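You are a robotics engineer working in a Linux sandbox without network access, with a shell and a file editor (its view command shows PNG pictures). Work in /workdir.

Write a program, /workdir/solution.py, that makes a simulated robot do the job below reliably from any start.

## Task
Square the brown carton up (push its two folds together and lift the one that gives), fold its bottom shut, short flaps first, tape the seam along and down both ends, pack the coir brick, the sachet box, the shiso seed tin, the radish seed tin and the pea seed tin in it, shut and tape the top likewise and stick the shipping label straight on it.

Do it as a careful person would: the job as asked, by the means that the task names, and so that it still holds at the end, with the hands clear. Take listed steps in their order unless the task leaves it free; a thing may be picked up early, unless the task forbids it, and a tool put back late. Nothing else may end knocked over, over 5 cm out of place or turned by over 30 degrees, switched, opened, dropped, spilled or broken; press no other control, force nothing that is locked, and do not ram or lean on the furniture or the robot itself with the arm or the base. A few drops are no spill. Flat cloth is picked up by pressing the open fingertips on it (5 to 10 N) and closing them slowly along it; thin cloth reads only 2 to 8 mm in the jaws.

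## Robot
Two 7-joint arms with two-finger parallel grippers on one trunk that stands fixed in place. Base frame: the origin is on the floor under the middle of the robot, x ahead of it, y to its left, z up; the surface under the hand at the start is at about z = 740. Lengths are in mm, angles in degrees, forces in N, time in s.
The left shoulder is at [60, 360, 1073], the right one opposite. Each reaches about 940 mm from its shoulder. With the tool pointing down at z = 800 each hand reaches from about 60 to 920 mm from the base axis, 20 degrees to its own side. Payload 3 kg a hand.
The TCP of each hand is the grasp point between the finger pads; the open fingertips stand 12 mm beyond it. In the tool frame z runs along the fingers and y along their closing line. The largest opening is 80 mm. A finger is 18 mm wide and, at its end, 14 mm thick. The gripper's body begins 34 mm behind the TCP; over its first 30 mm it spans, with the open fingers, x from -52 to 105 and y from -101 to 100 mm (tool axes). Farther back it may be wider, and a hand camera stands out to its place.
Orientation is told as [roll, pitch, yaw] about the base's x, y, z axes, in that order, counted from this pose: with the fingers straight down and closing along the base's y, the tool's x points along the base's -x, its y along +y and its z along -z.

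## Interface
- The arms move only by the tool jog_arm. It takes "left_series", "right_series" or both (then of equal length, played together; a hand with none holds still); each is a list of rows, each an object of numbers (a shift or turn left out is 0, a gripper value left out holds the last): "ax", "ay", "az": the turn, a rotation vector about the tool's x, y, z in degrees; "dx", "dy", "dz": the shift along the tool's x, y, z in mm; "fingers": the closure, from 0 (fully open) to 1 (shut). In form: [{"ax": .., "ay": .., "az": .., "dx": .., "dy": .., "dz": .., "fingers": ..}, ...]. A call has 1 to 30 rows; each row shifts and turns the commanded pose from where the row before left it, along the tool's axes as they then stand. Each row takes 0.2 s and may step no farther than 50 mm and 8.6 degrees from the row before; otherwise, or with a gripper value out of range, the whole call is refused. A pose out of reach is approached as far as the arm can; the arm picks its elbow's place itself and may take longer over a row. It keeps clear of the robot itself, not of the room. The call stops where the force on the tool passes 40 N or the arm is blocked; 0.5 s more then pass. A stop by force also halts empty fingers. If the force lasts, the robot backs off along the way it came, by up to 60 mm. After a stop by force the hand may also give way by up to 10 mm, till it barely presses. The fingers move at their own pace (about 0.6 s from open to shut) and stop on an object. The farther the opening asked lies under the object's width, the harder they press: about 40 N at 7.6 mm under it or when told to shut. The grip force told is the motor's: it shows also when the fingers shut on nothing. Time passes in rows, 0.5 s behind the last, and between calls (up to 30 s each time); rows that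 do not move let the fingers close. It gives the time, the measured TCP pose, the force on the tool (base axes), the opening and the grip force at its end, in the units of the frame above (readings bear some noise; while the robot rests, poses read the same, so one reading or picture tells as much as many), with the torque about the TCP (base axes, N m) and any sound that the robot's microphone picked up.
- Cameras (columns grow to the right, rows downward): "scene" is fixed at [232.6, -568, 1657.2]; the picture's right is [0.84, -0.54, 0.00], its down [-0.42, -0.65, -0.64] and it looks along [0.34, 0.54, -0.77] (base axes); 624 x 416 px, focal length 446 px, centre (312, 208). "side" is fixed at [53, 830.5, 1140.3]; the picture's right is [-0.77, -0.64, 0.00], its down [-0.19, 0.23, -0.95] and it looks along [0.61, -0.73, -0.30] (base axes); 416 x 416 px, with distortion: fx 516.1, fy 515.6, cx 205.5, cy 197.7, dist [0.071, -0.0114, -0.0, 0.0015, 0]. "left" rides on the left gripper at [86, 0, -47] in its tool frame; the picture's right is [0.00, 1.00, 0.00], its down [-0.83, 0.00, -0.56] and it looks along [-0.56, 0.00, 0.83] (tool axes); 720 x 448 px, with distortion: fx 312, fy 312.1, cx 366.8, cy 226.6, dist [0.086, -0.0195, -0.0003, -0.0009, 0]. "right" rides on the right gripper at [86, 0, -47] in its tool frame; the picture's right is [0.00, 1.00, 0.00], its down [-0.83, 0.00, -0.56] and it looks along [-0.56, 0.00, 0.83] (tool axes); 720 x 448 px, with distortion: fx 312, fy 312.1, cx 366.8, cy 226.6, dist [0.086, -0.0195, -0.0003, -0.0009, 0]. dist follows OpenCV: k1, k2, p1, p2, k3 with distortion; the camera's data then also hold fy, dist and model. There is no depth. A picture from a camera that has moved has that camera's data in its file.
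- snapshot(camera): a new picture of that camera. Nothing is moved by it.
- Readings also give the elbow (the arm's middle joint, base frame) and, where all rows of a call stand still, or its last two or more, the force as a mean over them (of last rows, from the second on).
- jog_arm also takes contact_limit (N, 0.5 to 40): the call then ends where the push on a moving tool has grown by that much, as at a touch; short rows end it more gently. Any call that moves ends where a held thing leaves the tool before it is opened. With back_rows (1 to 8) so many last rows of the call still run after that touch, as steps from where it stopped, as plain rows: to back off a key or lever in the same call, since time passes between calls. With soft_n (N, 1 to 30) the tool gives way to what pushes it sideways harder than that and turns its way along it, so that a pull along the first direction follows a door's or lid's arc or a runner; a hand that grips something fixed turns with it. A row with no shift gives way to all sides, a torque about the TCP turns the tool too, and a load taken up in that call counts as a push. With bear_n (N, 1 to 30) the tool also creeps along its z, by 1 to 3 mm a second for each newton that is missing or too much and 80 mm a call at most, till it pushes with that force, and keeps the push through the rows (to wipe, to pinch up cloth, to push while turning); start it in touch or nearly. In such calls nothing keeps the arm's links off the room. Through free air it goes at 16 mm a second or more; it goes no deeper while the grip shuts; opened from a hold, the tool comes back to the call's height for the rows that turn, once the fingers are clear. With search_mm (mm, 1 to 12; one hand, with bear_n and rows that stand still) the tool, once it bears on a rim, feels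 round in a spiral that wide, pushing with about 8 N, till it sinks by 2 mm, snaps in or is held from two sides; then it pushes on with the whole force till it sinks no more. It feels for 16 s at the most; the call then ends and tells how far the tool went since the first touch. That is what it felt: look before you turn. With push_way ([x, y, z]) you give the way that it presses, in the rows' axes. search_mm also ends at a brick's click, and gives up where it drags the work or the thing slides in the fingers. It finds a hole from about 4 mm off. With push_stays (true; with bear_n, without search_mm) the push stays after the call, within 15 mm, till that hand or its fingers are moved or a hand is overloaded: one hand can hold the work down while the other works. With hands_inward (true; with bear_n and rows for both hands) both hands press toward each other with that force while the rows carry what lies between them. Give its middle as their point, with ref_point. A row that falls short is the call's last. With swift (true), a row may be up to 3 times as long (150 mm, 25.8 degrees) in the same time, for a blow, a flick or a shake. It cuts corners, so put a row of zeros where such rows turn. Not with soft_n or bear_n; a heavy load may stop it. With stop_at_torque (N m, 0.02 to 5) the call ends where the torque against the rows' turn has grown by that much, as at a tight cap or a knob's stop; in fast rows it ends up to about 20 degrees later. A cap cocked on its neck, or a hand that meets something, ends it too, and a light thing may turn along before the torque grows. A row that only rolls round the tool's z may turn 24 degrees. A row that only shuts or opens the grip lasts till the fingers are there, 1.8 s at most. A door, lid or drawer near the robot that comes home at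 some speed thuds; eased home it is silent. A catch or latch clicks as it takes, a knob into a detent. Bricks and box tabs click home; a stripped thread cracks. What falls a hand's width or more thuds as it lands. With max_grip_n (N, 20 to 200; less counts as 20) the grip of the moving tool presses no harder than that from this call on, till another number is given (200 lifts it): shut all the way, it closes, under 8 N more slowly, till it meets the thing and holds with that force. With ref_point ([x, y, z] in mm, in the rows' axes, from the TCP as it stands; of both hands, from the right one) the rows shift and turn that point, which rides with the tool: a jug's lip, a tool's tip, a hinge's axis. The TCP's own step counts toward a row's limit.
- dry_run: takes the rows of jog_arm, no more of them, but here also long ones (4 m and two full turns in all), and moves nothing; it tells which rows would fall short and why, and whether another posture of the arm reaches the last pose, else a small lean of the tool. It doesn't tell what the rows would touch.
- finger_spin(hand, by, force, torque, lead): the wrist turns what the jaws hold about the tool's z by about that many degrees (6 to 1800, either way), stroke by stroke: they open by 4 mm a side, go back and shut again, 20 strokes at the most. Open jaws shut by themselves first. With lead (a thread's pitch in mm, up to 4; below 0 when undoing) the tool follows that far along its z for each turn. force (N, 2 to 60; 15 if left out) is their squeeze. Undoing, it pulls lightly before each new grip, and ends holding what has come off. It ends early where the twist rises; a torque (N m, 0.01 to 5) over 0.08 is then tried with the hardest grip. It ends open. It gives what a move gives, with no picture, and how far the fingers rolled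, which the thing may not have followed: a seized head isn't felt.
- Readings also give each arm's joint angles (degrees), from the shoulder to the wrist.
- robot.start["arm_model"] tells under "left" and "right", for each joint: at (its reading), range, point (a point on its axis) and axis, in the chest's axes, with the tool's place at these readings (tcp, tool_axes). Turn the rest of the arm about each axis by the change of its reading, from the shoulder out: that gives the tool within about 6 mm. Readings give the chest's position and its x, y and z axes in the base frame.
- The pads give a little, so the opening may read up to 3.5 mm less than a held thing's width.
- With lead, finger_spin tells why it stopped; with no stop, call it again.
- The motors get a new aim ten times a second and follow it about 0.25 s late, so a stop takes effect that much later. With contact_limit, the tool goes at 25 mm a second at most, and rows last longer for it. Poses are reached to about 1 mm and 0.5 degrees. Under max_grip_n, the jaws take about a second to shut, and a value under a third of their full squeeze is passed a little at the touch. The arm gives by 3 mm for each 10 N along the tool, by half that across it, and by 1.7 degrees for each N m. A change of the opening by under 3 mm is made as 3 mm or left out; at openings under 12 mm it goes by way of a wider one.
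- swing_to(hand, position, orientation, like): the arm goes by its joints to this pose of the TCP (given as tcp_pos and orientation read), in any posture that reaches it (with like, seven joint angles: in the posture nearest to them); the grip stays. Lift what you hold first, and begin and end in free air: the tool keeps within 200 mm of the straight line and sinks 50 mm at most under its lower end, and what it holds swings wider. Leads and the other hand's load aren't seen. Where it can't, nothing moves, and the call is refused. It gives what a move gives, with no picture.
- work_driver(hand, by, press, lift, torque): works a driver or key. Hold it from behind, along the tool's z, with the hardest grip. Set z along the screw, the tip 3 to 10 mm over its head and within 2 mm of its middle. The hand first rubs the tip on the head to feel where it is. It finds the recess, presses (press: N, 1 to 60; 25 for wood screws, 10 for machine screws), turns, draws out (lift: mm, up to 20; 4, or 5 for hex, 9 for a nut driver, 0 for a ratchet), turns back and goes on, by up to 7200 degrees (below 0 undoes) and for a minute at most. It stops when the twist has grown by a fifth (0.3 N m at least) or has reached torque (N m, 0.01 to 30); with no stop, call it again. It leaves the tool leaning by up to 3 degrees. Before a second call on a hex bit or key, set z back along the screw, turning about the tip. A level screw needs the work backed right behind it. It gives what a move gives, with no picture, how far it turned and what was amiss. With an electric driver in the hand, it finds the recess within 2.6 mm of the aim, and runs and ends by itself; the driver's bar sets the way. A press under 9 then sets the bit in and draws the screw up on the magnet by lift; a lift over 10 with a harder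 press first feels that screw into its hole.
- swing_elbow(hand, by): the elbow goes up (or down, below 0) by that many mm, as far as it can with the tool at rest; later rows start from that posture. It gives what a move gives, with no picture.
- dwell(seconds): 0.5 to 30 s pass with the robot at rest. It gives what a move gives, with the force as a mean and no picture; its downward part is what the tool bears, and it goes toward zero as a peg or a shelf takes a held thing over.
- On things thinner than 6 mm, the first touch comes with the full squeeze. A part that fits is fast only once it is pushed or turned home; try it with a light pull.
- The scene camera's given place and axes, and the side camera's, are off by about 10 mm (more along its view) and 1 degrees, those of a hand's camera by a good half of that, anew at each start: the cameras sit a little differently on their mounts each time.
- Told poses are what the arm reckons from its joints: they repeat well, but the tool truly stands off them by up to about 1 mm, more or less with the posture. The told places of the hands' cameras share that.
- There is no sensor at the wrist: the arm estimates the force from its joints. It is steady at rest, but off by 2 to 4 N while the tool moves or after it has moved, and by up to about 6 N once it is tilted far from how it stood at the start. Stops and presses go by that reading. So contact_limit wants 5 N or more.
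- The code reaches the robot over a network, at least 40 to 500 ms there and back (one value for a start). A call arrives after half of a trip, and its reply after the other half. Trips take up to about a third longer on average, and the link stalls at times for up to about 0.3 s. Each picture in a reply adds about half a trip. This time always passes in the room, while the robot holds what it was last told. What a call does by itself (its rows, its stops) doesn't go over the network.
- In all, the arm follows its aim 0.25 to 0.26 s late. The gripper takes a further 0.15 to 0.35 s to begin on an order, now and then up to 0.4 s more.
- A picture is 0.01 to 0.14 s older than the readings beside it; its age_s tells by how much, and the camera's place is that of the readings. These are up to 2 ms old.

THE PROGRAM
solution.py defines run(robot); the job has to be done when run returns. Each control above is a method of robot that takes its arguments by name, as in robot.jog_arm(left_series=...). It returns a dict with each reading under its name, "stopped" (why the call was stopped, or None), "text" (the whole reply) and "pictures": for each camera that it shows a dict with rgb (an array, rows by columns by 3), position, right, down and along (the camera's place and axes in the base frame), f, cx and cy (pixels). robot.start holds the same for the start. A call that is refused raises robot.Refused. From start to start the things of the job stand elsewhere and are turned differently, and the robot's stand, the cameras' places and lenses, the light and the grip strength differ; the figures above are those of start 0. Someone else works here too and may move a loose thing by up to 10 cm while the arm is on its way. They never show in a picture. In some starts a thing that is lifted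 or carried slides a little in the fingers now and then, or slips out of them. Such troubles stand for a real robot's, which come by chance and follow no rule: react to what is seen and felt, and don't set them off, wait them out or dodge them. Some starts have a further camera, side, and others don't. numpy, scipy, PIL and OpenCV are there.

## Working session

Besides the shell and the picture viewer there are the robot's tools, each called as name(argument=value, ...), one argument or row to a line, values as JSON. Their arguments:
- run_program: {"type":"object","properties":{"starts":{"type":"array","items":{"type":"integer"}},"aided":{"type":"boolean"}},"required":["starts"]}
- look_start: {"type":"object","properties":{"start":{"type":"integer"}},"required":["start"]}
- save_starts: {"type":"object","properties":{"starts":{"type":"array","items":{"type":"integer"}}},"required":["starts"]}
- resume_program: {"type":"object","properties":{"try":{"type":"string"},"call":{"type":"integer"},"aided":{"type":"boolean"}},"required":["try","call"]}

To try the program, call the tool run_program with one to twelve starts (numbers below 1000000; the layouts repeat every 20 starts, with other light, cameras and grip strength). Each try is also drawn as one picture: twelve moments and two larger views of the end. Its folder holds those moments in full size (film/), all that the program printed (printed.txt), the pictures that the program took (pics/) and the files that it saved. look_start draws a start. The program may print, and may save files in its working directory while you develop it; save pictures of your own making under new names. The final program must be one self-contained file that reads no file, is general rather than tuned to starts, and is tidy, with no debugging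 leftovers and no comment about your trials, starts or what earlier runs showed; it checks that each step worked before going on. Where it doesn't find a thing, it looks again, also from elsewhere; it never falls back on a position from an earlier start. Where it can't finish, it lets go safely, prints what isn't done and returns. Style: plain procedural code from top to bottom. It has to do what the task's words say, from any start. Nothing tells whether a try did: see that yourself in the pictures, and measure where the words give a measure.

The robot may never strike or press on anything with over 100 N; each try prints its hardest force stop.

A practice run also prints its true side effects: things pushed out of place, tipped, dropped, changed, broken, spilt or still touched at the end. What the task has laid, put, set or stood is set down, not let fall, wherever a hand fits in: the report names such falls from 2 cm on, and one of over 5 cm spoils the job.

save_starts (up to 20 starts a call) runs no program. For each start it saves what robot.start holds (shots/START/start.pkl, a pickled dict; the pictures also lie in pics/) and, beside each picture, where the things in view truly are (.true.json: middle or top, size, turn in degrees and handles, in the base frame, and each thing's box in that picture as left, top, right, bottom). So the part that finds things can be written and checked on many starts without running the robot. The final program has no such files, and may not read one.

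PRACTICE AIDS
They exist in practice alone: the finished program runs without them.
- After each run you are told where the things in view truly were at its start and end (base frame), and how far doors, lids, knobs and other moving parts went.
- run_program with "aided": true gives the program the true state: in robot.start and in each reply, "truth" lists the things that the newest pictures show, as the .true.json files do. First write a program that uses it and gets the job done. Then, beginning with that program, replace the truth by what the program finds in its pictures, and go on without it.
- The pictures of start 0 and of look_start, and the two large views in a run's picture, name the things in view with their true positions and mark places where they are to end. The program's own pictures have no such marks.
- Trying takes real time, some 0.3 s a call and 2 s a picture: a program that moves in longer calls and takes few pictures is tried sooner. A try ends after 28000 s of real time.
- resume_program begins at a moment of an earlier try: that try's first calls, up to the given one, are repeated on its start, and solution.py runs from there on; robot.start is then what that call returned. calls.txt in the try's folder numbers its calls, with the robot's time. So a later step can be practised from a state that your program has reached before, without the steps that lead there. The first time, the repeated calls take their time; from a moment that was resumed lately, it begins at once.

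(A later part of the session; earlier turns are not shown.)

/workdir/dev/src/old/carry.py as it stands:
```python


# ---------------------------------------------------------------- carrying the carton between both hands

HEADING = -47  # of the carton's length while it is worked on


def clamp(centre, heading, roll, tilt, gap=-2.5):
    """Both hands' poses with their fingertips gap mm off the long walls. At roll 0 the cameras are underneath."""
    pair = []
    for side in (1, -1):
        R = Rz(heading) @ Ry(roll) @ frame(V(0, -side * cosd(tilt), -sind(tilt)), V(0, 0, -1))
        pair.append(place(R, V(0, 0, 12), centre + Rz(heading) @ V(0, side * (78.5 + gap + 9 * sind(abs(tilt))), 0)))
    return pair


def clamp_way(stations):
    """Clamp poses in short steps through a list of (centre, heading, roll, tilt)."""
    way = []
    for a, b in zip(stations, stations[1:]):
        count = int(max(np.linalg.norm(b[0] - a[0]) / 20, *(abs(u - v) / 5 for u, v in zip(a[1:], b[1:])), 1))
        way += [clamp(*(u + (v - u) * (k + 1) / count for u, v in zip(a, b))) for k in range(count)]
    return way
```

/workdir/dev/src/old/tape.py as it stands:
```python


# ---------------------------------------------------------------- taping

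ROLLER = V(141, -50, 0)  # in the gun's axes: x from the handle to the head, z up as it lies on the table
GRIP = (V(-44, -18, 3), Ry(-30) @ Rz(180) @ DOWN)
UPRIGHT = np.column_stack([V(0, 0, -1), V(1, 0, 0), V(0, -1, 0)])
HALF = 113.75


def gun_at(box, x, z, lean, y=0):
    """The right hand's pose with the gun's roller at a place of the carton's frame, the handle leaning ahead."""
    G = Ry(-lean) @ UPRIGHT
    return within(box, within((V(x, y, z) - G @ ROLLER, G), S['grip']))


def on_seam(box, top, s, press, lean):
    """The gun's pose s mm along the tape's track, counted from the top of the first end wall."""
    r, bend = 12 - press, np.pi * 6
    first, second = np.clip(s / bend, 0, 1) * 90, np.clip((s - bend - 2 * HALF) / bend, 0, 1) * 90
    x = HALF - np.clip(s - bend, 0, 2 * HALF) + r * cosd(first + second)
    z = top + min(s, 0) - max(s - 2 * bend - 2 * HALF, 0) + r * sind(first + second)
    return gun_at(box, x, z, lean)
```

```bash
cd /workdir/dev/src; cat arm.py dbg.py end.py
```

```text
# ---------------------------------------------------------------- postures

GRIPPER = [V(0, 0, -240), V(0, 0, -150), V(0, 65, -70), V(0, -65, -70), V(60, 0, -65), V(0, 0, -35)]  # balls that cover a hand


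def chain(hand, q):
    """TCP places, tool axes, joint points and joint axes of an arm, for many sets of joint angles at once."""
    model, chest = S['model'][hand], S['chest']
    turn, offset = np.tile(np.eye(3), (len(q), 1, 1)), np.zeros((len(q), 3))
    points, axes = [], []
    for i in range(7):
        point, axis = model['point'][i] + chest, unit(model['axis'][i])
        points.append(turn @ point + offset)
        axes.append(turn @ axis)
        turn = turn @ Rot.from_rotvec(np.radians(q[:, i:i + 1] - model['at'][i]) * axis).as_matrix()
        offset = points[-1] - turn @ point
    return turn @ (model['tcp'] + chest) + offset, turn @ np.transpose(model['tool_axes']), np.stack(points, 1), np.stack(axes, 1)


def solve(hand, pose, q, rounds, bounded=False):
    """Moves the joint angles to a pose by least steps, as the arm does. Gives them and what each set misses by."""
    low, high = np.transpose(S['model'][hand]['range'])
    for _ in range(rounds):
        p, R, points, axes = chain(hand, q)
        miss = np.hstack([(pose[0] - p) / 300, Rot.from_matrix(pose[1] @ R.transpose(0, 2, 1)).as_rotvec()])
        J = np.concatenate([np.cross(axes, (p[:, None] - points) / 300), axes], 2)
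        step = J @ np.linalg.solve(J.transpose(0, 2, 1) @ J + 1e-3 * np.eye(6), miss[..., None])
        q = q + np.degrees(np.clip(step[..., 0], -0.4, 0.4))
        if bounded:
            q = np.clip(q, low, high)
    return q, np.linalg.norm(miss, axis=1) * 300


def limbs(hand, q):
    """Centres of balls, about 60 mm in radius, that cover the arm (eight), the gripper and what it holds."""
    p, R, points, _ = chain(hand, q)
    shoulder, elbow, wrist = points[:, 1], points[:, 3], points[:, 4]
    upper = [shoulder + (elbow - shoulder) * t for t in (0.5, 1)]
    fore = [elbow + (wrist - elbow) * t for t in (0.25, 0.5, 0.75, 1)]
    tool = [p + R @ at for at in GRIPPER + S['load'][hand]]
    return np.stack(upper + fore + tool, 1)


def leeway(hand, q, other):
    """Degrees to each joint's limit, then half the mm to the mast, the other arm's column, the table, the shelf and the other hand."""
    low, high = np.transpose(S['model'][hand]['range'])
    balls = limbs(hand, q)
    x, y, z = balls.transpose(2, 0, 1)
    mast = np.hypot(x + 150, y) - 110
    column = np.sqrt((x - 60) ** 2 + (y + SIDE[hand] * 360) ** 2 + np.maximum(z - 1100, 0) ** 2) - 170
    table = np.minimum(z[:, :6].min(1) - 110, z[:, 6:8].min(1) - 85) - TABLE
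    shelf = np.hypot(np.maximum(S['shelf'] - x, 0), np.maximum(SHELF_HEIGHT - z, 0)) - 62
    apart = np.linalg.norm(balls[:, :6, None] - other[0] - GRIPPER @ other[1].T, axis=3).min((1, 2)) - 135
    return np.column_stack([np.minimum(q - low, high - q), np.column_stack([mast.min(1), column.min(1), table, shelf.min(1), apart]) / 2])


def postures(hand, poses, others, q=None):
    """Follows a list of poses from many postures, while the other hand follows another. Gives the joint angles along the way and each posture's least leeway."""
    if q is None:
        low, high = np.transpose(S['model'][hand]['range'])
        q = low + (high - low) * np.random.default_rng(0).uniform(0.1, 0.9, (200, 7))
        q, _ = solve(hand, poses[0], q, 30, bounded=True)
    way, least = [], np.full((len(q), 13), 999.0)
    legs = zip(poses, poses[1:], others, others[1:])
    for pose, other in [(poses[0], others[0])] + [(between(a, b, t), between(c, d, t)) for a, b, c, d in legs for t in fractions(a, b, 50, 10)]:
        before = q
        q, miss = solve(hand, pose, q, 4)
        way.append(q)
        least = np.minimum(least, np.column_stack([leeway(hand, q, other), np.where(miss < 3, 60 - abs(q - before).max(1), -99)]))
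    return np.stack(way, 1), least


def room(hand, q):
    """Half the mm that each posture keeps from the carton, the leaflet, the low things and the other arm."""
    other = OTHER[hand]
    balls = limbs(hand, q)
    x, y, z = balls.transpose(2, 0, 1)
    carton = np.hypot(np.maximum(np.hypot(x - S['centre'][0], y - S['centre'][1]) - 140, 0), np.maximum(z - 995, 0))
    leaflet = np.hypot(np.maximum(S['shelf'] + 150 - x, 0), np.maximum(z - 1005, 0))
    apart = np.linalg.norm(balls[:, :, None] - limbs(other, joints(other)[None])[0], axis=3).min((1, 2))
    return np.minimum.reduce([carton.min(1) - 50, leaflet.min(1) - 50, z.min(1) - 880, apart - 130]) / 2


def swing_leeway(hand, start, ends):
    """The least leeway on the way by the joints between one posture and each of many."""
    stages = [start + (ends - start) * t for t in np.linspace(0, 1, 17)[1:-1]]
    return np.min([np.minimum(room(hand, q), leeway(hand, q, S[OTHER[hand]])[:, 7:].min(1)) for q in stages], 0)


def swing(hand, q):
    """Takes an arm to a posture along the straight way of its joints, in short swings. Tells whether it got there."""
    start = joints(hand)
    count = int(np.ceil(abs(q - start).max() / 45))
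    for step in np.linspace(start, q, count + 1)[1:]:
        p, R = (part[0] for part in chain(hand, step[None])[:2])
        turn = Rot.from_matrix(R @ DOWN).as_euler('xyz', degrees=True)
        try:
            stopped = act('swing_to', hand=hand, position=p.tolist(), orientation=turn.tolist(), like=step.tolist())['stopped']
        except S['robot'].Refused as e:
            trace('   refused', step.round(), p.round(), str(e)[:100])
            continue
        trace('   swung', step.round(), '->', joints(hand).round(), p.round())
        S[hand] = pose_of(hand)
        if stopped:
            raise Trouble(stopped)
        if abs(joints(hand) - step).max() > 60:
            break
    return abs(joints(hand) - q).max() < 25


def swings_to(hand, q, seed):
    """The postures to pass on the way to posture q, in one swing or two, and the least leeway on that way."""
    now = joints(hand)
    single = swing_leeway(hand, now, q[None])[0]
    if single > 12 and not seed:
        return [q], single
    low, high = np.transpose(S['model'][hand]['range'])
    detours = np.random.default_rng(seed).normal(0, 22, (400, 7))
    halts = np.clip((now + q) / 2 + detours, low + 15, high - 15)
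    least = np.minimum(swing_leeway(hand, now, halts), swing_leeway(hand, q, halts))
    best = np.argmax(np.minimum(least, 15) - 0.05 * np.linalg.norm(detours, axis=1))
    return ([halts[best], q], least[best]) if seed or least[best] > single + 3 else ([q], single)


def aside(hand, pose):
    """The same pose, high up and on the hand's own side of the carton, where it may turn freely."""
    x, y, z = pose[0]
    return V(np.clip(x, 440, 620), S['centre'][1] + SIDE[hand] * max(SIDE[hand] * (y - S['centre'][1]), 250), max(z, 1030)), pose[1]


def withdraw(*hands):
    ways = {hand: [aside(hand, S[hand])] for hand in hands if np.linalg.norm(aside(hand, S[hand])[0] - S[hand][0]) > 30}
    if ways:
        move(ways)


def prepare(hand, poses, others):
    """Brings a hand to the side of the first of these poses, in a posture from which it can follow them all."""
    poses = [aside(hand, poses[0]), *poses, aside(hand, poses[-1])]
    others = [aside(OTHER[hand], others[0]), *others, aside(OTHER[hand], others[-1])]
    for attempt in range(4):
        now = joints(hand)
        direct = postures(hand, [S[hand]] + poses, others[:1] + others, now[None])[1]
        trace('ready', hand, 'direct %.0f/%s' % (direct.min(), LIMITS[direct.argmin()]))
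        direct = direct.min()
        if direct > 12:
            break
        way, least = postures(hand, poses, others)
        trace('   best %.0f/%s' % (least.min(1).max(), LIMITS[least[least.min(1).argmax()].argmin()]))
        first, along = way[:, 0], least.min(1)
        merit = np.minimum(along, 20) - 0.012 * abs(first - now).sum(1)
        plans = []
        for i in np.argsort(-merit):
            if along[i] > direct + 2 and len(plans) < 5 and all(abs(first[i] - plan[1][-1]).max() > 25 for plan in plans):
                halts, free = swings_to(hand, first[i], attempt)
                plans.append((min(merit[i], free + 5) - len(halts), halts, free))
        if not plans:
            break
        merit, halts, free = max(plans, key=lambda plan: plan[0])
        trace('   plan', round(merit), len(halts), round(free))
        if free > -10 and all(swing(hand, q) for q in halts):
            break
    go(hand, poses[0])


def ready(hand, poses):
    """Brings a hand through free air to the first of these poses, so that it can follow them all."""
    withdraw(hand)
    prepare(hand, poses, [S[OTHER[hand]]] * len(poses))
    go(hand, poses[0])


def ready_both(pairs):
    withdraw(*HANDS)
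    ways = dict(zip(HANDS, zip(*pairs)))
    for hand in HANDS:
        prepare(hand, ways[hand], ways[OTHER[hand]])
    both(pairs[:1])


# ---------------------------------------------------------------- dev only
import pickle, builtins
np.set_printoptions(precision=1, suppress=True, linewidth=220)
_log = open('log.txt', 'w')
TR = {}
def ARM_MODEL(robot):
    return robot.start.get('arm_model') or pickle.load(open('/workdir/shots/0/start.pkl', 'rb'))['arm_model']
def trace(*a):
    builtins.print(*a, file=_log); _log.flush()
_act = act
NCALL = [0]
def act(control, **arguments):
    r = _act(control, **arguments); NCALL[0] += 1
    note(r)
    ex = [l[:200] for l in r['text'].split('\n') if l and not l.startswith(('left_', 'right_', 'clock', 'chest', 'left joints', 'right joints', 'heard: rip'))]
    if ex and control != 'snapshot': trace('   #%d t=%.0f' % (NCALL[0], r['clock']), ex)
    return r
def note(r):
    for t in r.get('truth') or []:
        o = TR.get(t['name']); TR[t['name']] = t
        if o and 'centre' in t and not t['name'].startswith('brown carton ') and np.linalg.norm(V(*t['centre']) - o['centre']) > 12:
            d = min(np.linalg.norm(V(*r[h + '_tcp_pos']) - c) for h in HANDS for c in (t['centre'], o['centre']))
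            if d > (200 if 'carton' in t['name'] or 'gun' in t['name'] else 70): trace('   MOVED #%d' % NCALL[0], t['name'], o['centre'], o.get('yaw'), '->', t['centre'], t.get('yaw'), 'L', r['left_tcp_pos'], 'R', r['right_tcp_pos'])
def T(name): return TR.get(name) or TR.get('brown carton ' + name)
def shot(cam, name=None):
    try: r = S['robot'].snapshot(camera=cam); NCALL[0] += 1
    except S['robot'].Refused: return
    note(r)
    S['reply']['truth'] = r.get('truth') or []
    p = r['pictures'][cam]; p['truth'] = r.get('truth'); p['all'] = dict(TR); p['state'] = {k: S.get(k) for k in ('centre', 'heading', 'top', 'left', 'right', 'label', 'gun')}; p['reply'] = {k: v for k, v in r.items() if k not in ('pictures', 'truth', 'text')}
    if name:
        pickle.dump(p, open(name + '.pkl', 'wb'))
    return p
def fl(tag=''):
    seen = {x['name'] for x in S['reply'].get('truth', [])}
    c = T('brown carton') or dict(centre=None, yaw=None, tilt=None)
    flaps = ' '.join('%s%s=%.0f' % (n.split()[2][:2], n.split()[3][0].upper(), t['now']) for n, t in sorted(TR.items()) if n.endswith('flap') and abs(t['now']) > 1.5 and n in seen)
    walls = [t['now'] for n, t in TR.items() if n.endswith('wall') and n in seen]
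    trace('%s #%d t=%.0f c=%s yaw %s tilt %s %s %s | FL%s FR%s' % (tag, NCALL[0], S['reply']['clock'], c['centre'], c['yaw'], c['tilt'], walls[:1], flaps, force('left'), force('right')))
def qs(tag=''):
    trace(tag, 'qL', joints('left').round(), 'qR', joints('right').round())
def parts():
    for t in S['reply'].get('truth', []):
        if 'carton' in t['name']: trace('   ', t['name'][13:], {k: v for k, v in t.items() if k in ('centre', 'top', 'yaw', 'tilt', 'now', 'pivot', 'axis', 'size')})
def names(): trace([t['name'] for t in S['reply'].get('truth', []) if 'carton' not in t['name']])
def gb(tag, box):
    p, R = pose_of('right'); G = R @ S['grip'][1].T
    roller = box[1].T @ (p + G @ (ROLLER - S['grip'][0]) - box[0])
    g = T('red tape gun'); seen = any(x['name'] == 'red tape gun' for x in S['reply'].get('truth') or [])
    off = S['grip'][0] + G.T @ (np.array(g['centre']) - p) if seen else None
    c = T('brown carton'); heard = [l[7:] for l in S['heard'].split('\n') if 'heard' in l]; S['heard'] = ''
    trace(tag, '#%d roller' % NCALL[0], roller, 'F', box[1].T @ force('right'), 'Ty %.2f' % (box[1].T @ S['reply']['right_torque'])[1], 'w', width('right'), 'gun', off, 'FL', box[1].T @ force('left'), [int(x) for x in c['centre'][:2]], int(c['yaw']), heard or '')
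def cam_pose(cam_pos, target, x):
    along = unit(np.array(target, float) - cam_pos)
    down = -np.array(x, float); down = unit(down - along * down.dot(along))
    C = np.column_stack([np.cross(down, along), down, along])
    Ct = np.column_stack([[0, 1, 0], unit([-0.827, 0, -0.562]), unit([-0.562, 0, 0.827])])
    R = C @ Ct.T
    return (np.array(cam_pos, float) - R @ V(86, 0, -47), R)
LIMITS = ['q1', 'q2', 'q3', 'q4', 'q5', 'q6', 'q7', 'ms', 'co', 'tb', 'sh', 'aa', 'jp']
def mark(tag):
    trace('MARK', tag, NCALL[0], 't=%.0f' % S['reply']['clock'])
    pickle.dump(({k: v for k, v in S.items() if k not in ('robot', 'reply', 'heard')}, TR), open('state%d.pkl' % NCALL[0], 'wb'))
def restore(run, n):
    s, tr = pickle.load(open('/workdir/runs/%s/state%d.pkl' % (run, n), 'rb'))
    S.update(s); tr.update(TR); TR.update(tr); NCALL[0] = n
def seen(name):
    return next((t for t in S['reply'].get('truth') or [] if t['name'] == name), None)


def run(robot):
    begin(robot)
    for t in robot.start.get('truth') or []: TR[t['name']] = t
    try: trial()
    except Exception as e:
        import traceback; trace(''.join(traceback.format_exc().splitlines(True)[-9:]))
        trace('TROUBLE', e); qs(); fl()
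        for h in HANDS: trace(h, pose_of(h)[0], S['reply'][h + '_orientation'])
        for c in ('left', 'right', 'scene', 'side'): shot(c, 'stop_' + c)
```

```bash
cd /workdir/dev/src; cat aid.py job.py square.py carry.py
```

```text
# ---------------------------------------------------------------- truth stand-ins
def watch(tag):
    fl(tag)
def peek(tag):
    n = NCALL[0]
    for h in HANDS: shot(h, 'peek_%s%03d%s' % (tag, n, h[0]))
def carton_pictures(tag):
    ready_both([[(S['centre'] + V(-20, 230 * SIDE[hand], 1075), Rx(-20 * SIDE[hand]) @ Rz(-90 * SIDE[hand]) @ DOWN) for hand in HANDS]])
    n = NCALL[0]; a = []
    for h in HANDS: shot(h, '%s%03d%s' % (tag, n, h[0])); a += S['reply']['truth']
    if not any(t['name'] == 'brown carton' for t in a): shot('scene'); a += S['reply']['truth']
    S['reply']['truth'] = a; fl(tag)
def find_sheet():
    carton_pictures('sheet'); c = T('brown carton')
    return flat(V(*c['centre'][:2], TABLE), nearest(c['yaw'] + 90, 0, 180))
def find_tube():
    carton_pictures('tube'); c = T('brown carton'); h = nearest(c['yaw'] + 90, 0, 180)
    return V(*c['centre'][:2], 0) - Rz(h) @ V(0, 77 / sind(c['tilt']) - (900 - c['centre'][2]) / np.tan(np.radians(c['tilt'])), 0), h
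def find_carton():
    carton_pictures('box'); c = T('brown carton'); h = nearest(c['yaw'], S['heading'], 180)
    p = V(*c['centre'][:2], 0); side = np.sign((Rz(h).T @ (p - S['centre']))[1])
    S['centre'] = p - Rz(h) @ V(0, side * 77, 0)
    w = T('brown carton right wall'); o = Rz(h).T @ (V(*w['centre'][:2], 0) - S['centre'])
    S['shear'] = 0
    if abs(abs(o[0]) - 112) < 8 and abs(o[1]) < 8:
        S['centre'] = S['centre'] + Rz(h) @ V(o[0] - np.sign(o[0]) * 112, 0, 0); S['shear'] = np.degrees((o[0] - np.sign(o[0]) * 112) / 77 * side)
    trace('carton', S['centre'], h, S['shear'])
    return flat(S['centre'], h)
def survey():
    S['shelf'], S['centre'] = 515, V(520, 0, 0)
    shot('scene', 'scene')
    ready_both([[(V(380, 330 * SIDE[hand], 1030), DOWN) for hand in HANDS]])
    set_opening(HANDS, 80); settle()
    for h in HANDS: shot(h, 'sv0' + h[0])
    S['label'] = V(*T('shipping label')['centre']); S['shelf'] = S['label'][0] + 45
    g = T('red tape gun'); S['gun'] = flat(V(*g['centre'][:2], 769), g['yaw'])
    S['spot'] = V(np.clip(550, S['label'][0] - 100, S['label'][0] + 15), (clear_of_feeder(S['gun']) or S['gun'])[0][1] + 272, 0)
    targets = V(*T('picking board')['centre'][:2], 770), (S['label'] + S['gun'][0]) / 2
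    targets = [np.minimum(t, V(580, 450, 999)) for t in targets]
    for k, (d, yaw) in enumerate([((-120, 0, 290), 0), ((-10, 110, 270), -70), ((-190, 40, 240), -15), ((-10, -110, 270), 70), ((30, 0, 290), 0)]):
        both([[cam_pose(t + V(*d) * V(1, side, 1), t, Rz(yaw * side) @ V(-1, 0, 0)) for t, side in zip(targets, (1, -1))]])
        for h in HANDS: shot(h, 'sv%d%s' % (k + 1, h[0]))
    c = T('brown carton'); S['centre'] = within(flat(V(*c['centre'][:2], 0), nearest(c['yaw'] + 90, 0, 180)), flat(V(0, -75, 0), 0))[0]
    S['heading'] = 0; S['top'] = BOTTOM_UP
    trace('spot', S['spot'], 'label', S['label'], 'gun', S['gun'][0])
def find_gun():
    ready('right', [shifted(within(S['gun'], GRIP), V(0, 0, 250))])
    shot('right', 'gun%03d' % NCALL[0]); g = seen('red tape gun'); trace('gun', g and (g['centre'], g['yaw']))
    if g: S['gun'] = flat(V(*g['centre'][:2], 769), g['yaw'])
    return S['gun']
def find_good(name):
    t = T(name); return V(*t['centre']), t['yaw']
def find_label():
    ready('right', [cam_pose(S['label'] + V(-60, 0, 230), S['label'], V(-1, 0, 0))]); shot('right', 'label%03d' % NCALL[0])
    t = T('shipping label'); return flat(V(*t['centre']), nearest(t['yaw'] + 90, 0, 180))
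def lw(tag, hand):
    shot(hand, 'lab_%s%03d' % (tag, NCALL[0])); t = seen('shipping label')
    trace(tag, NCALL[0], t and {k: v for k, v in t.items() if k not in ('name', 'box', 'size')}, 'w', width('right'), 'FR', force('right'), 'FL', force('left'))
def trial():
    survey(); mark('surveyed')
    square_up(); mark('squared')
    stand_bottom_up(); mark('stood')
    S['flaps up'] = True; set_carton(WORKING); S['flaps up'] = False
    splay_flaps(False, -90)
    fold_short_flaps(0)
    raise_flaps(False, -50, 90); mark('bottom folded')
    tape_seam()
    turn_over(); mark('upright')
    S['flaps up'] = True; set_carton(WORKING); S['flaps up'] = False
    splay_flaps(False, -120)
    splay_flaps(True, -127.5); mark('splayed')
    box = find_carton(); box = flat(box[0], heading_of(box) + S["shear"] + 180)
    for name in GOODS:
        pack(name, box)
    mark('packed')
    raise_flaps(True, -73, 8)
    fold_short_flaps(-15)
    raise_flaps(False, -70, 95); mark('top folded')
    tape_seam()
    box = set_carton(LABELLING); mark('label')
    peel_label()
    press_label(lay_label(box))
    carton_pictures('done')


# ---------------------------------------------------------------- squaring the carton

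def on_folds(sheet, long_slope, short_slope, hinge_y, hinge_z, squeeze):
    """Both hands' poses with a finger's side on each fold, the two lower walls sloping up from the crease between them."""
    angle = long_slope + short_slope
    gap = 3 * sind(angle / 2) - 1 - squeeze
    overlap = np.interp(angle, [45, 90], [7, 16])
    left = V(0, hinge_y + 220 * cosd(long_slope) + gap, hinge_z + 220 * sind(long_slope))
    right = V(0, hinge_y - 150 * cosd(short_slope) - gap, hinge_z + 150 * sind(short_slope))
    leans = min(np.interp(angle, [20, 70], [0, 12]), 41 - short_slope), max(-3, long_slope - 41)
    return [within(sheet, place(Rx(lean) @ Rz(-90 * side) @ DOWN, V(-9, 0, 12 - overlap), fold))
            for lean, side, fold in zip(leans, (1, -1), (left, right))]


def opened_by(sheet, angle):
    long_slope = np.interp(angle, [2, 12, 25, 45, 135], [2, 11, 20, 30, 85])
    return on_folds(sheet, long_slope, angle - long_slope, np.interp(angle, [20, 60], [-110, 15]), np.interp(angle, [12, 25], [9, 16]),
                    np.interp(angle, [6, 12, 20, 30, 45], [8, 6, 4, 3, 2]))


def on_sheet(sheet, up):
    return [within(sheet, place(Rx(5 * side) @ Rz(-90 * side) @ DOWN, V(0, 0, 12), V(0, 105 * side - 75, up))) for side in (1, -1)]


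def lay_sheet_straight():
    """Slides the flat carton under the fingertips of both hands till it lies straight, with room for a hand beside the gun."""
    goal = flat(V(S['spot'][0], within(S['gun'], flat(ROLL, 0))[0][1] + 347, TABLE), 0)
    for attempt in range(4):
        sheet = find_sheet()
        if (abs(sheet[0] - goal[0]) < V(25, 4 + attempt, 1)).all() and abs(heading_of(sheet)) < 3:
            return sheet
        way = [on_sheet(between(sheet, goal, t), 7.5) for t in fractions(sheet, goal, 15, 3)]
        ready_both([on_sheet(sheet, 200), on_sheet(sheet, 7)] + way[::3]); peek('drag')
        both([on_sheet(sheet, 22)], opening=48)
        both([on_sheet(sheet, 7.5)], mm=2); watch('on sheet')
        both(way, mm=8); watch('dragged')
        both([on_sheet(goal, 30), on_sheet(goal, 200)], mm=25)
        S['centre'] = goal[0] + V(0, -75, -TABLE)
    raise Trouble('the flat carton does not stay where it is put')


def square_up():
    """Pushes the two folds together, lifts them and opens the carton past square, so that it stays a tube."""
    sheet = lay_sheet_straight()
    opening = [opened_by(sheet, angle) for angle in [3, 4.5, 6, 8, 10, 12, 14.5, 17, 20, 23, 26] + list(range(30, 131, 5))]
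    easing = [on_folds(sheet, 82, 48 - 26 * t, 15, 16 - 4 * t, 2) for t in np.linspace(0, 1, 7)[1:]]
    ready_both([on_folds(sheet, 0.5, 0.5, -110, 200, -8), on_folds(sheet, 0.5, 0.5, -110, 8.5, -7)] + opening[::5] + easing[1::2]); peek('sheet')
    both([on_folds(sheet, 0.5, 0.5, -110, up, -8) for up in (60, 22)], opening=48)
    both([on_folds(sheet, 0.5, 0.5, -110, 8.5, -7)], mm=2.5)
    both([on_folds(sheet, 0.5, 0.5, -110, 8.5, 8)], mm=3); fl('pushed')
    both(opening, mm=8); watch('opened')
    act('dwell', seconds=3)
    both(easing, mm=8); watch('eased')
    aside = sheet[1] @ V(0, 1, 0)
    both([(S['left'], shifted(S['right'], -25 * aside))], mm=2); watch('right off')
    both([(shifted(S['left'], 55 * aside), S['right'])], mm=5); watch('let go')
    both([(shifted(S['left'], 60 * aside + V(0, 0, 60)), shifted(S['right'], -100 * aside + V(0, 0, 230)))])
    S['centre'] = within(sheet, flat(V(0, -30, -TABLE), 0))[0]


# ---------------------------------------------------------------- moving the carton between both hands

HALF_LENGTH, HALF_WIDTH = 113.75, 78.5  # outside
BOTTOM_UP, UPRIGHT = 918.75, 845.5  # the height of the face that is on top
WORKING = -50  # the carton's heading while it is folded, packed and taped: both hands reach all its sides


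def clamp(centre, heading, roll, tilt, half):
    """Both hands' poses with their fingertips half mm to either side of a place. At roll 0 the cameras are underneath."""
    pair = []
    for side in (1, -1):
        R = Rz(heading) @ Ry(roll) @ frame(V(0, -side * cosd(tilt), -sind(tilt)), V(0, 0, -1))
        pair.append(place(R, V(0, 0, 12), centre + Rz(heading) @ V(0, side * (half + 9 * abs(sind(tilt))), 0)))
    return pair


def clamp_way(stations, tilt, half):
    """Clamp poses in short steps through a list of (centre, heading, roll)."""
    way = []
    for a, b in zip(stations, stations[1:]):
        count = int(max(np.linalg.norm(b[0] - a[0]) / 20, abs(b[1] - a[1]) / 5, abs(b[2] - a[2]) / 5, 1))
        way += [clamp(*(u + (v - u) * (k + 1) / count for u, v in zip(a, b)), tilt, half) for k in range(count)]
    return way


def carry(stations, tilt=0):
    """Takes the carton between the fingertips of both hands and carries it through a list of (grip centre, heading, roll)."""
    first, last = stations[0], stations[-1]
    half = HALF_WIDTH - 2.5
    way = clamp_way(stations, tilt, half)
    before = [clamp(first[0] + V(0, 0, 120), *first[1:], tilt, half + 90), clamp(*first, tilt, half + 40)]
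    after = [clamp(*last, tilt, half + 12), clamp(last[0] + V(0, 0, 70), *last[1:], tilt, half + 40), clamp(V(*last[0][:2], 1000), *last[1:], tilt, half + 90)]
    ready_both(before + way[::3] + after); peek('carry')
    both(before[1:], opening=64)
    both([clamp(*first, tilt, half)], mm=4)
    settle(); watch('clamped')
    both(way[:-1], mm=20, deg=5); watch('carried')
    both(way[-1:], mm=3); watch('down')
    both(after[:1], mm=5)
    both(after[1:])


def stand_bottom_up():
    """Tips the tube, whose bottom faces the robot, on to its top flaps at the work spot."""
    centre, heading = find_tube()
    grip, end = V(*centre[:2], 900), S['spot'] + V(46.5, 0, 0)
    carry([(grip, heading, 90), (grip + V(0, 0, 60), heading, 90), (end + V(-15, 0, 955), 0, 135),
           (end + V(0, 0, 900), 0, 180), (end + V(0, 0, 875), 0, 180), (end + V(0, 0, 865), 0, 180)])
    S['centre'], S['heading'], S['top'] = S['spot'], 0, BOTTOM_UP


def turn_over():
    """Turns the carton from its top flaps on to an end, and from there on to its taped bottom."""
    box = set_carton(0)
    grip, heading, spot = within(box, flat(V(-46, 0, 892), 0))[0], heading_of(box), S['spot']
    carry([(grip, heading, 0), (grip + V(0, 0, 70), heading, 10), (spot + V(-15, 10, 980), 0, 45), (spot + V(10, 20, 945), 0, 80),
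           (spot + V(15, 20, 912), 0, 90), (spot + V(15, 20, 900), 0, 90)]); mark('on end'); carton_pictures('end')
    carry([(spot + V(-46, 20, 900), 0, 90), (spot + V(-40, 20, 935), 0, 100), (spot + V(0, 10, 935), 0, 135), (spot + V(35, 0, 880), 0, 165),
           (spot + V(46, 0, 850), 0, 176), (spot + V(46, 0, 837), 0, 180), (spot + V(46, 0, 825), 0, 180)], -12)
    S['centre'], S['heading'], S['top'] = spot, 0, UPRIGHT


def swivel(box, heading, by_ends=False):
    """Slides the carton round between the sides of both hands' fingers, by its long walls or by its ends."""
    half, extra = (HALF_LENGTH, 90) if by_ends else (HALF_WIDTH, 0)
    tilt, depth = (55, 14) if S['flaps up'] else (78, 28)
    height, end = V(0, 0, S['top'] - depth), S['spot']
    first, last = (box[0] + height, heading_of(box) - extra, 0), (end + height, heading + extra, 0)
    way = clamp_way([first, last], tilt, half - 2)
    before = [clamp(first[0] + V(0, 0, 110), *first[1:], tilt - 8, half + 40), clamp(*first, tilt, half + 15)]
    after = [clamp(*last, tilt, half + 15), clamp(last[0] + V(0, 0, 110), *last[1:], tilt - 8, half + 40)]
    ready_both(before + way[::3] + after); peek('swivel')
    both(before[1:], opening=56 if by_ends else 80, mm=20)
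    both([clamp(*first, tilt, half - 2)], mm=4); watch('caged')
    both(way, mm=15, deg=5); watch('turned')
    both(after[:1], mm=5)
    both(after[1:])
    S['centre'], S['heading'] = end, heading


def set_carton(heading):
    """Slides the carton to the work spot, with this heading. Gives where it then stands."""
    for attempt in range(4):
        box = find_carton()
        slack = 1 + attempt / 2
        if np.linalg.norm(box[0] - S['spot']) < 10 * slack and abs(heading_of(box) - heading) < 3 * slack:
            return box
        swivel(box, heading)
    raise Trouble('the carton does not stay where it is put')
```

```bash
cd /workdir/dev/src; cat flaps.py tape.py pack.py label.py
```

```text
# ---------------------------------------------------------------- flaps

def on_flaps(box, short, angle, reach, lean, face=1, off=(0, 0)):
    """Both hands' poses with a fingertip on each long or short flap, reach mm from its hinge, or off that outward and upward.

    The angle is 0 for a flap that stands straight up and 90 for a shut one. The fingers are on the flaps' outer faces, or
    with face -1 on their inner ones. The hands lean outward, and their cameras face outward."""
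    pair, up = [], V(0, 0, 1)
    for side in (1, -1):
        out = side * (V(-1, 0, 0) if short else V(0, 1, 0))
        hinge = (112 * out + (S['top'] - 5.75) * up if short else 77 * out + (S['top'] - 1.75) * up) + off[0] * out + off[1] * up
        R = frame(-out * sind(lean) - up * cosd(lean), out)
        along, normal = up * cosd(angle) - out * sind(angle), face * (out * cosd(angle) + up * sind(angle))
        if face == 1 and angle < -lean:
            at, R = place(R, V(-10.75, 0, reach - 63), hinge + 75 * along)
        else:
            at, R = place(R, V(0, 0, 12), hinge + reach * along + (1.75 + 9 * abs(R[:, 0] @ normal)) * normal)
        pair.append(within(box, (at, R)))
    return pair


def work_flaps(before, stroke, after):
    ready_both(before + stroke[::3] + after); peek('flaps')
    both(before[1:], opening=0, mm=15)
    both(stroke, mm=8); watch('pushed')
    act('dwell', seconds=3)
    both(after, mm=15)


def splay_flaps(short, to):
    """Bends two flaps outward from inside. They spring back by two fifths of the way."""
    box = find_carton()
    work_flaps([on_flaps(box, short, 0, reach, 12, -1, (-8, 0)) for reach in (105, 60)],
               [on_flaps(box, short, angle, 60, np.interp(angle, [-40, 0], [0, 12]), -1) for angle in np.arange(0, to - 1, -7.5)],
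               [on_flaps(box, short, to * share, 60, 0, -1) for share in (0.85, 0.7, 0.5)] + [on_flaps(box, short, -60, 60, 0, -1, (10, 80))])


def raise_flaps(short, start, to):
    """Bends two splayed flaps up and inward."""
    box = find_carton()
    stroke = [on_flaps(box, short, angle, np.interp(angle, [-75, -30, 30, 90], [50, 60, 60, 42]), np.interp(angle, [-50, 60], [0, 0 if short else 30]), 1)
              for angle in np.arange(to, start, -7.5)[::-1]]
    work_flaps([on_flaps(box, short, start, 50, 0, 1, off) for off in ((20, 70), (14, 0))], stroke,
               [on_flaps(box, short, to * share, 55, 0 if short else 25, 1) for share in (0.75, 0.4)]
               + [on_flaps(box, short, to * 0.3, 60, 0 if short else 20, 1, (25, 90))])


def fold_short_flaps(start):
    """Folds the short flaps far into the carton, so that they spring back no farther than level."""
    box = find_carton()
    stroke = [on_flaps(box, True, angle, np.interp(angle, [30, 90, 150], [60, 44, 35]), 14) for angle in np.arange(155, start - 1, -7.75)[::-1]]
    work_flaps([on_flaps(box, True, start, 60, 14, 1, off) for off in ((12, 50), (12, 0))], stroke,
               stroke[-2:-12:-3] + [on_flaps(box, True, 70, 50, 14, 1, (10, 90))])


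# ---------------------------------------------------------------- taping

# The gun's axes: x from the handle to the head, z up as it lies on the table.
ROLL, ROLLER = V(36, 9.5, 0), V(141, -50, 0)
TAIL = (V(-128, -18, 2), Ry(20) @ DOWN)
GRIP = (V(-44, -18, 3), Ry(-30) @ Rz(180) @ DOWN)
ON_ITS_HEAD = np.column_stack([V(0, 0, -1), V(1, 0, 0), V(0, -1, 0)])


def gun_at(box, x, z, lean):
    """The right hand's pose with the gun's roller over the carton's middle line and the handle leaning outward."""
    G = Ry(lean) @ ON_ITS_HEAD
    return within(box, within((V(x, 0, z) - G @ ROLLER, G), S['grip']))


def drag_gun(gun, to):
    """Slides the gun over the table by the end of its handle."""
    first, last = within(gun, TAIL), within(to, TAIL)
    ready('right', [shifted(first, V(0, 0, 250)), first, last, shifted(last, V(0, 0, 100))])
    go('right', shifted(first, V(0, 0, 50)), opening=44)
    go('right', first, mm=10)
    set_opening(['right'], 0)
    go('right', last, mm=8, deg=3)
    set_opening(['right'], 44)
    go('right', shifted(last, V(0, 0, 50)), shifted(last, V(0, 0, 250)))
    S['gun'] = to


def clear_of_feeder(gun):
    """The nearest place for the gun at which the hand that takes it keeps off the labels and their feeder."""
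    for step in range(13):
        turn = np.clip(-heading_of(gun), -2 * step, 2 * step)
        moved = gun[0] + step * V(-3, 4, 0), Rz(turn) @ gun[1]
        x, y, _ = within(moved, (V(-44, -120, 0), np.eye(3)))[0] - S['label']
        if y > 68 or x < -62 or (y > 50 and x < -38):
            break
    return moved if step else None


def press_on(hand, poses, push):
    """Steps through the poses till the hand pushes that much harder. Gives the number of the pose reached."""
    for i, pose in enumerate(poses):
        go(hand, pose, pose, pose, pose, mm=5)
        if i == 1:
            free = force(hand)
        if i > 1 and (free - force(hand)) @ unit(push) > np.linalg.norm(push):
            return i
    raise Trouble('the %s hand touched nothing' % hand)


def hold_pose(box, above):
    return within(box, place(Ry(-10) @ DOWN, V(9, 0, 12), V(-50, 0, S['top'] + above)))


def hold_shut(box):
    """Presses both long flaps down with the open fingers of the left hand."""
    ready('left', [hold_pose(box, 120), hold_pose(box, -8)]); shot('left', 'hold%03d' % NCALL[0])
    go('left', hold_pose(box, 80), hold_pose(box, 20), opening=80, mm=8)
    go('left', hold_pose(box, -7.5), opening=64, mm=4); settle(); watch('held')


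def roll_tape(box):
    """Rolls tape on to the end wall, from below up to its edge, and on along the seam past its middle."""
    top, wall = S['top'], HALF_LENGTH + 12
    gaps = np.arange(9, -10, -1.5)
    gap = gaps[press_on('right', [gun_at(box, wall + gap, top - 30, 48) for gap in gaps], box[1] @ V(-2.5, 0, 0))]
    gb('wall %.1f' % gap, box)
    go('right', gun_at(box, wall + gap - 3, top - 30, 48), mm=2); settle(); gb('pressed', box)
    go('right', gun_at(box, wall + gap - 3, top - 56, 48), mm=5); gb('low', box)
    go('right', gun_at(box, wall + gap - 3, top - 2, 48), mm=5); gb('high', box)
    go('right', gun_at(box, wall + gap + 10, top + 5, 48), gun_at(box, wall, top + 28, 34), gun_at(box, 105, top + 28, 20), mm=10, deg=4)
    gaps = np.arange(9, -10, -1.5)
    gap = gaps[press_on('right', [gun_at(box, 105, top + 12 + gap, 20) for gap in gaps], V(0, 0, -2.5))]
    gb('top %.1f' % gap, box)
    go('right', gun_at(box, 105, top + 12 + gap - 3, 20), mm=2); settle(); gb('pressed', box)
    go('right', gun_at(box, 110, top + 12 + gap - 3, 20), gun_at(box, -10, top + 12 + gap - 3, 20), mm=6); gb('end', box)
    go('right', gun_at(box, -5, top + 40, 20), gun_at(box, 100, top + 60, 30), mm=15, deg=4); gb('off', box)


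def tape_half():
    """Holds the flaps shut with the left hand and tapes the half of the seam that lies to the right, and its end wall."""
    box, top = set_carton(WORKING), S['top']
    gun = find_gun()
    if clear_of_feeder(gun):
        drag_gun(gun, clear_of_feeder(gun))
        gun = find_gun()
    S['grip'] = GRIP
    pick = within(gun, GRIP)
    way = [shifted(pick, V(0, 0, 100)), (V(box[0][0] + 50, gun[0][1] - 60, 1030), Rz(-90) @ GRIP[1]), gun_at(box, 170, top + 10, 48)]
    stroke = [gun_at(box, 130, top - 56, 48), gun_at(box, 130, top, 48), gun_at(box, 105, top + 12, 20), gun_at(box, -10, top + 12, 20)]
    hold_shut(box)
    S['load']['right'] = [GRIP[1].T @ (at - GRIP[0]) for at in (V(36, 10, 0), V(115, -35, 0))]
    ready('right', [shifted(pick, V(0, 0, 250)), pick] + way + stroke)
    go('right', shifted(pick, V(0, 0, 110)), opening=44); shot('right', 'gunnear%03d' % NCALL[0])
    go('right', shifted(pick, V(0, 0, 45)))
    go('right', pick, mm=6)
    set_opening(['right'], 0); settle(); shot('right', 'grip%03d' % NCALL[0]); gb('gripped', box); trace('grip', S['reply']['right_grasp_force'])
    go('right', shifted(pick, V(0, 0, 20)), mm=8)
    go('right', *way, mm=30, deg=6); shot('right', 'near%03d' % NCALL[0]); gb('near', box)
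    go('right', gun_at(box, 140, top - 30, 48), mm=10)
    roll_tape(box)
    go('right', *way[::-1], shifted(pick, V(0, 0, 15)), mm=30, deg=6); shot('right', 'back%03d' % NCALL[0]); gb('back', box)
    go('right', pick, mm=3, contact_limit=12)
    set_opening(['right'], 44)
    S['load']['right'] = []
    go('right', shifted(pick, V(0, 0, 45)), shifted(pick, V(0, 0, 250)))
    go('left', hold_pose(box, 30), mm=8)
    go('left', hold_pose(box, 120)); shot('left', 'tape%03d' % NCALL[0]); shot('right', 'wall%03d' % NCALL[0])


def tape_seam():
    tape_half(); mark('half')
    swivel(find_carton(), WORKING + 90)
    swivel(find_carton(), WORKING, by_ends=True); mark('round')
    tape_half(); mark('taped')


# ---------------------------------------------------------------- packing

# Each good's width, length and height; its middle's place in the carton as it is let go; how far it leans then, so that the
# gripper passes over the end wall; how far the gripper is pitched, so that its camera passes over the long wall; how deep it is held.
GOODS = {
    'coir brick': (V(52, 100, 34), V(22.5, 26, 775), 18, 22, 12),
    'sachet box': (V(48, 85, 30), V(-26, 33.5, 780.5), 10.5, 16, 8),
    'shiso seed tin': (V(54, 54, 40), V(-19, -49, 778), 14, 22, 12),
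    'radish seed tin': (V(54, 54, 40), V(0, 43, 801), 0, 15, 17),
    'pea seed tin': (V(54, 54, 40), V(0, -15, 804), 0, 15, 17),
}


def pack(name, box):
    size, slot, lean, pitch, bite = GOODS[name]
    at, heading = find_good(name)
    facing = -90 if slot[1] > 0 or not lean else 90
    grip = place(Ry(pitch) @ DOWN, V(0, 0, 12), V(0, 0, size[2] / 2 - bite))
    drop = within(box, within((slot, Ry(-np.sign(slot[0]) * lean) @ Rz(facing)), grip))
    yaw = nearest(heading_of(box) + facing, 0, 360)
    pick = within(flat(V(*at[:2], 746 + size[2] / 2), np.clip(yaw, -80, 80) if 'tin' in name else nearest(heading + 90, yaw / 2, 180)), grip)
    off_wall = box[1] @ V(0, -8 * np.sign(slot[1]) * bool(lean), 0)
    way = [shifted(pick, V(0, 0, 150)), shifted(drop, off_wall + V(0, 0, 150))]
    ready('left', [shifted(pick, V(0, 0, 170)), pick] + way + [drop])
    go('left', shifted(pick, V(0, 0, 110)), opening=size[0] + 18); shot('left', 'good%03d' % NCALL[0])
    go('left', shifted(pick, V(0, 0, 25))); go('left', pick, mm=8)
    set_opening(['left'], 0); settle(); trace(name, 'width', width('left'), S['reply']['left_grasp_force'], pose_of('left')[0] - pick[0])
    go('left', *way, mm=25); shot('left', 'held%03d' % NCALL[0]); t = seen(name); trace(t and box[1].T @ (V(*t['centre']) - box[0]), force('left'))
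    go('left', shifted(drop, off_wall + V(0, 0, 50)), mm=20)
    touched = go('left', shifted(drop, V(0, 0, 38)), drop, mm=4, contact_limit=7); a = pose_of('left')[0]; settle()
    trace('touch', touched, pose_of('left')[0] - drop[0]); t = seen(name); trace(t and box[1].T @ (V(*t['centre']) - box[0]), force('left'))
    set_opening(['left'], size[0] + 5); settle()
    go('left', shifted(drop, V(0, 0, 30) + box[1] @ V(-np.sign(slot[0]) * 30 * sind(lean), 0, 0)), mm=8); t = seen(name)
    trace('let go', t and (box[1].T @ (V(*t['centre']) - box[0]), t['tilt'], t['yaw']))
    go('left', way[1]); shot('left', 'in%03d' % NCALL[0]); fl()
    for n in GOODS:
        t = seen(n)
        if t and t['centre'][1] < box[0][1] + 100: trace('packed', n, box[1].T @ (V(*t['centre']) - box[0]), t['tilt'], t['yaw'])


# ---------------------------------------------------------------- labelling

LABELLING = 30  # the carton's heading while it is labelled


def pinch(label, along, up, back=0):
    """The right hand's pose with its fingertips over and under a label's near end, which slopes up toward the hand."""
    R = Ry(45) @ Rz(35) @ frame(V(1, 0, 0), V(0, 1, 0))
    return within(label, place(R, V(0, 0, 12 + back), V(along, 0, up)))


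def dab(label, along, across, up, lean=0):
    """The left hand's pose with its fingertips over a place on the label, leaning away from the right hand."""
    R = Rz(35) @ frame(V(-sind(lean), 0, -cosd(lean)), V(1, 0, 0))
    return within(label, place(R, V(0, 0, 12), V(along, across, up + 9 * sind(lean))))


def peel_label():
    label = find_label()
    take = [pinch(label, -31, 120, 40), pinch(label, -31, -1, 40), pinch(label, -31, -1), pinch(label, -29, 22), pinch(label, -29, 150)]
    withdraw(*HANDS)
    ready('right', take + [shifted(take[-1], V(0, 400, 0))]); lw('above', 'right')
    go('right', take[1], opening=34)
    go('right', take[2], mm=8)
    go('right', take[3], mm=3)
    set_opening(['right'], 0); settle()
    go('right', pinch(label, -29, 70), mm=5)
    go('right', take[4]); lw('up', 'right'); mark('up')


def lay_label(box):
    """Lays the label on the carton, pins it there with the left hand and draws the right hand's fingers off it."""
    patch = within(box, flat(V(0, -34, S['top'] - 0.5), 0))
    lay = [pinch(patch, 50 - 85 * cosd(slope), 85 * sind(slope)) for slope in (53, 46, 39, 32, 28)]
    off = pinch(patch, 50 - 85 * cosd(28), 85 * sind(28), 40)
    ready('right', [shifted(lay[0], V(0, 0, 90))] + lay + [off]); lw('over', 'right')
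    go('right', shifted(lay[0], V(0, 0, 10)), mm=20)
    go('right', *lay, mm=3)
    ready('left', [dab(patch, 80, 0, 130, 20), dab(patch, 34, 0, 0, 20)]); lw('look', 'left')
    go('left', dab(patch, 40, 0, 25, 20), opening=0, mm=20)
    go('left', dab(patch, 36, 0, -3, 20), mm=3); settle(); trace('pinned', force('left'))
    set_opening(['right'], 14)
    go('right', off, mm=3)
    nudge('right', V(0, 0, 100))
    withdraw('right')
    go('left', dab(patch, 36, 0, 15, 20), mm=8)
    return patch


def press_label(label):
    """Dabs the label all over with the left hand's fingertips."""
    for along in (36, 12, -12, -36):
        for across in (0, -24, 24):
            go('left', dab(label, along, across, 6), mm=15)
            go('left', *[dab(label, along, across, up) for up in (-2.5, -2.5)], mm=2.2)
            go('left', dab(label, along, across, 8), mm=8)
    go('left', dab(label, 0, 0, 120)); lw('pressed', 'left')
```

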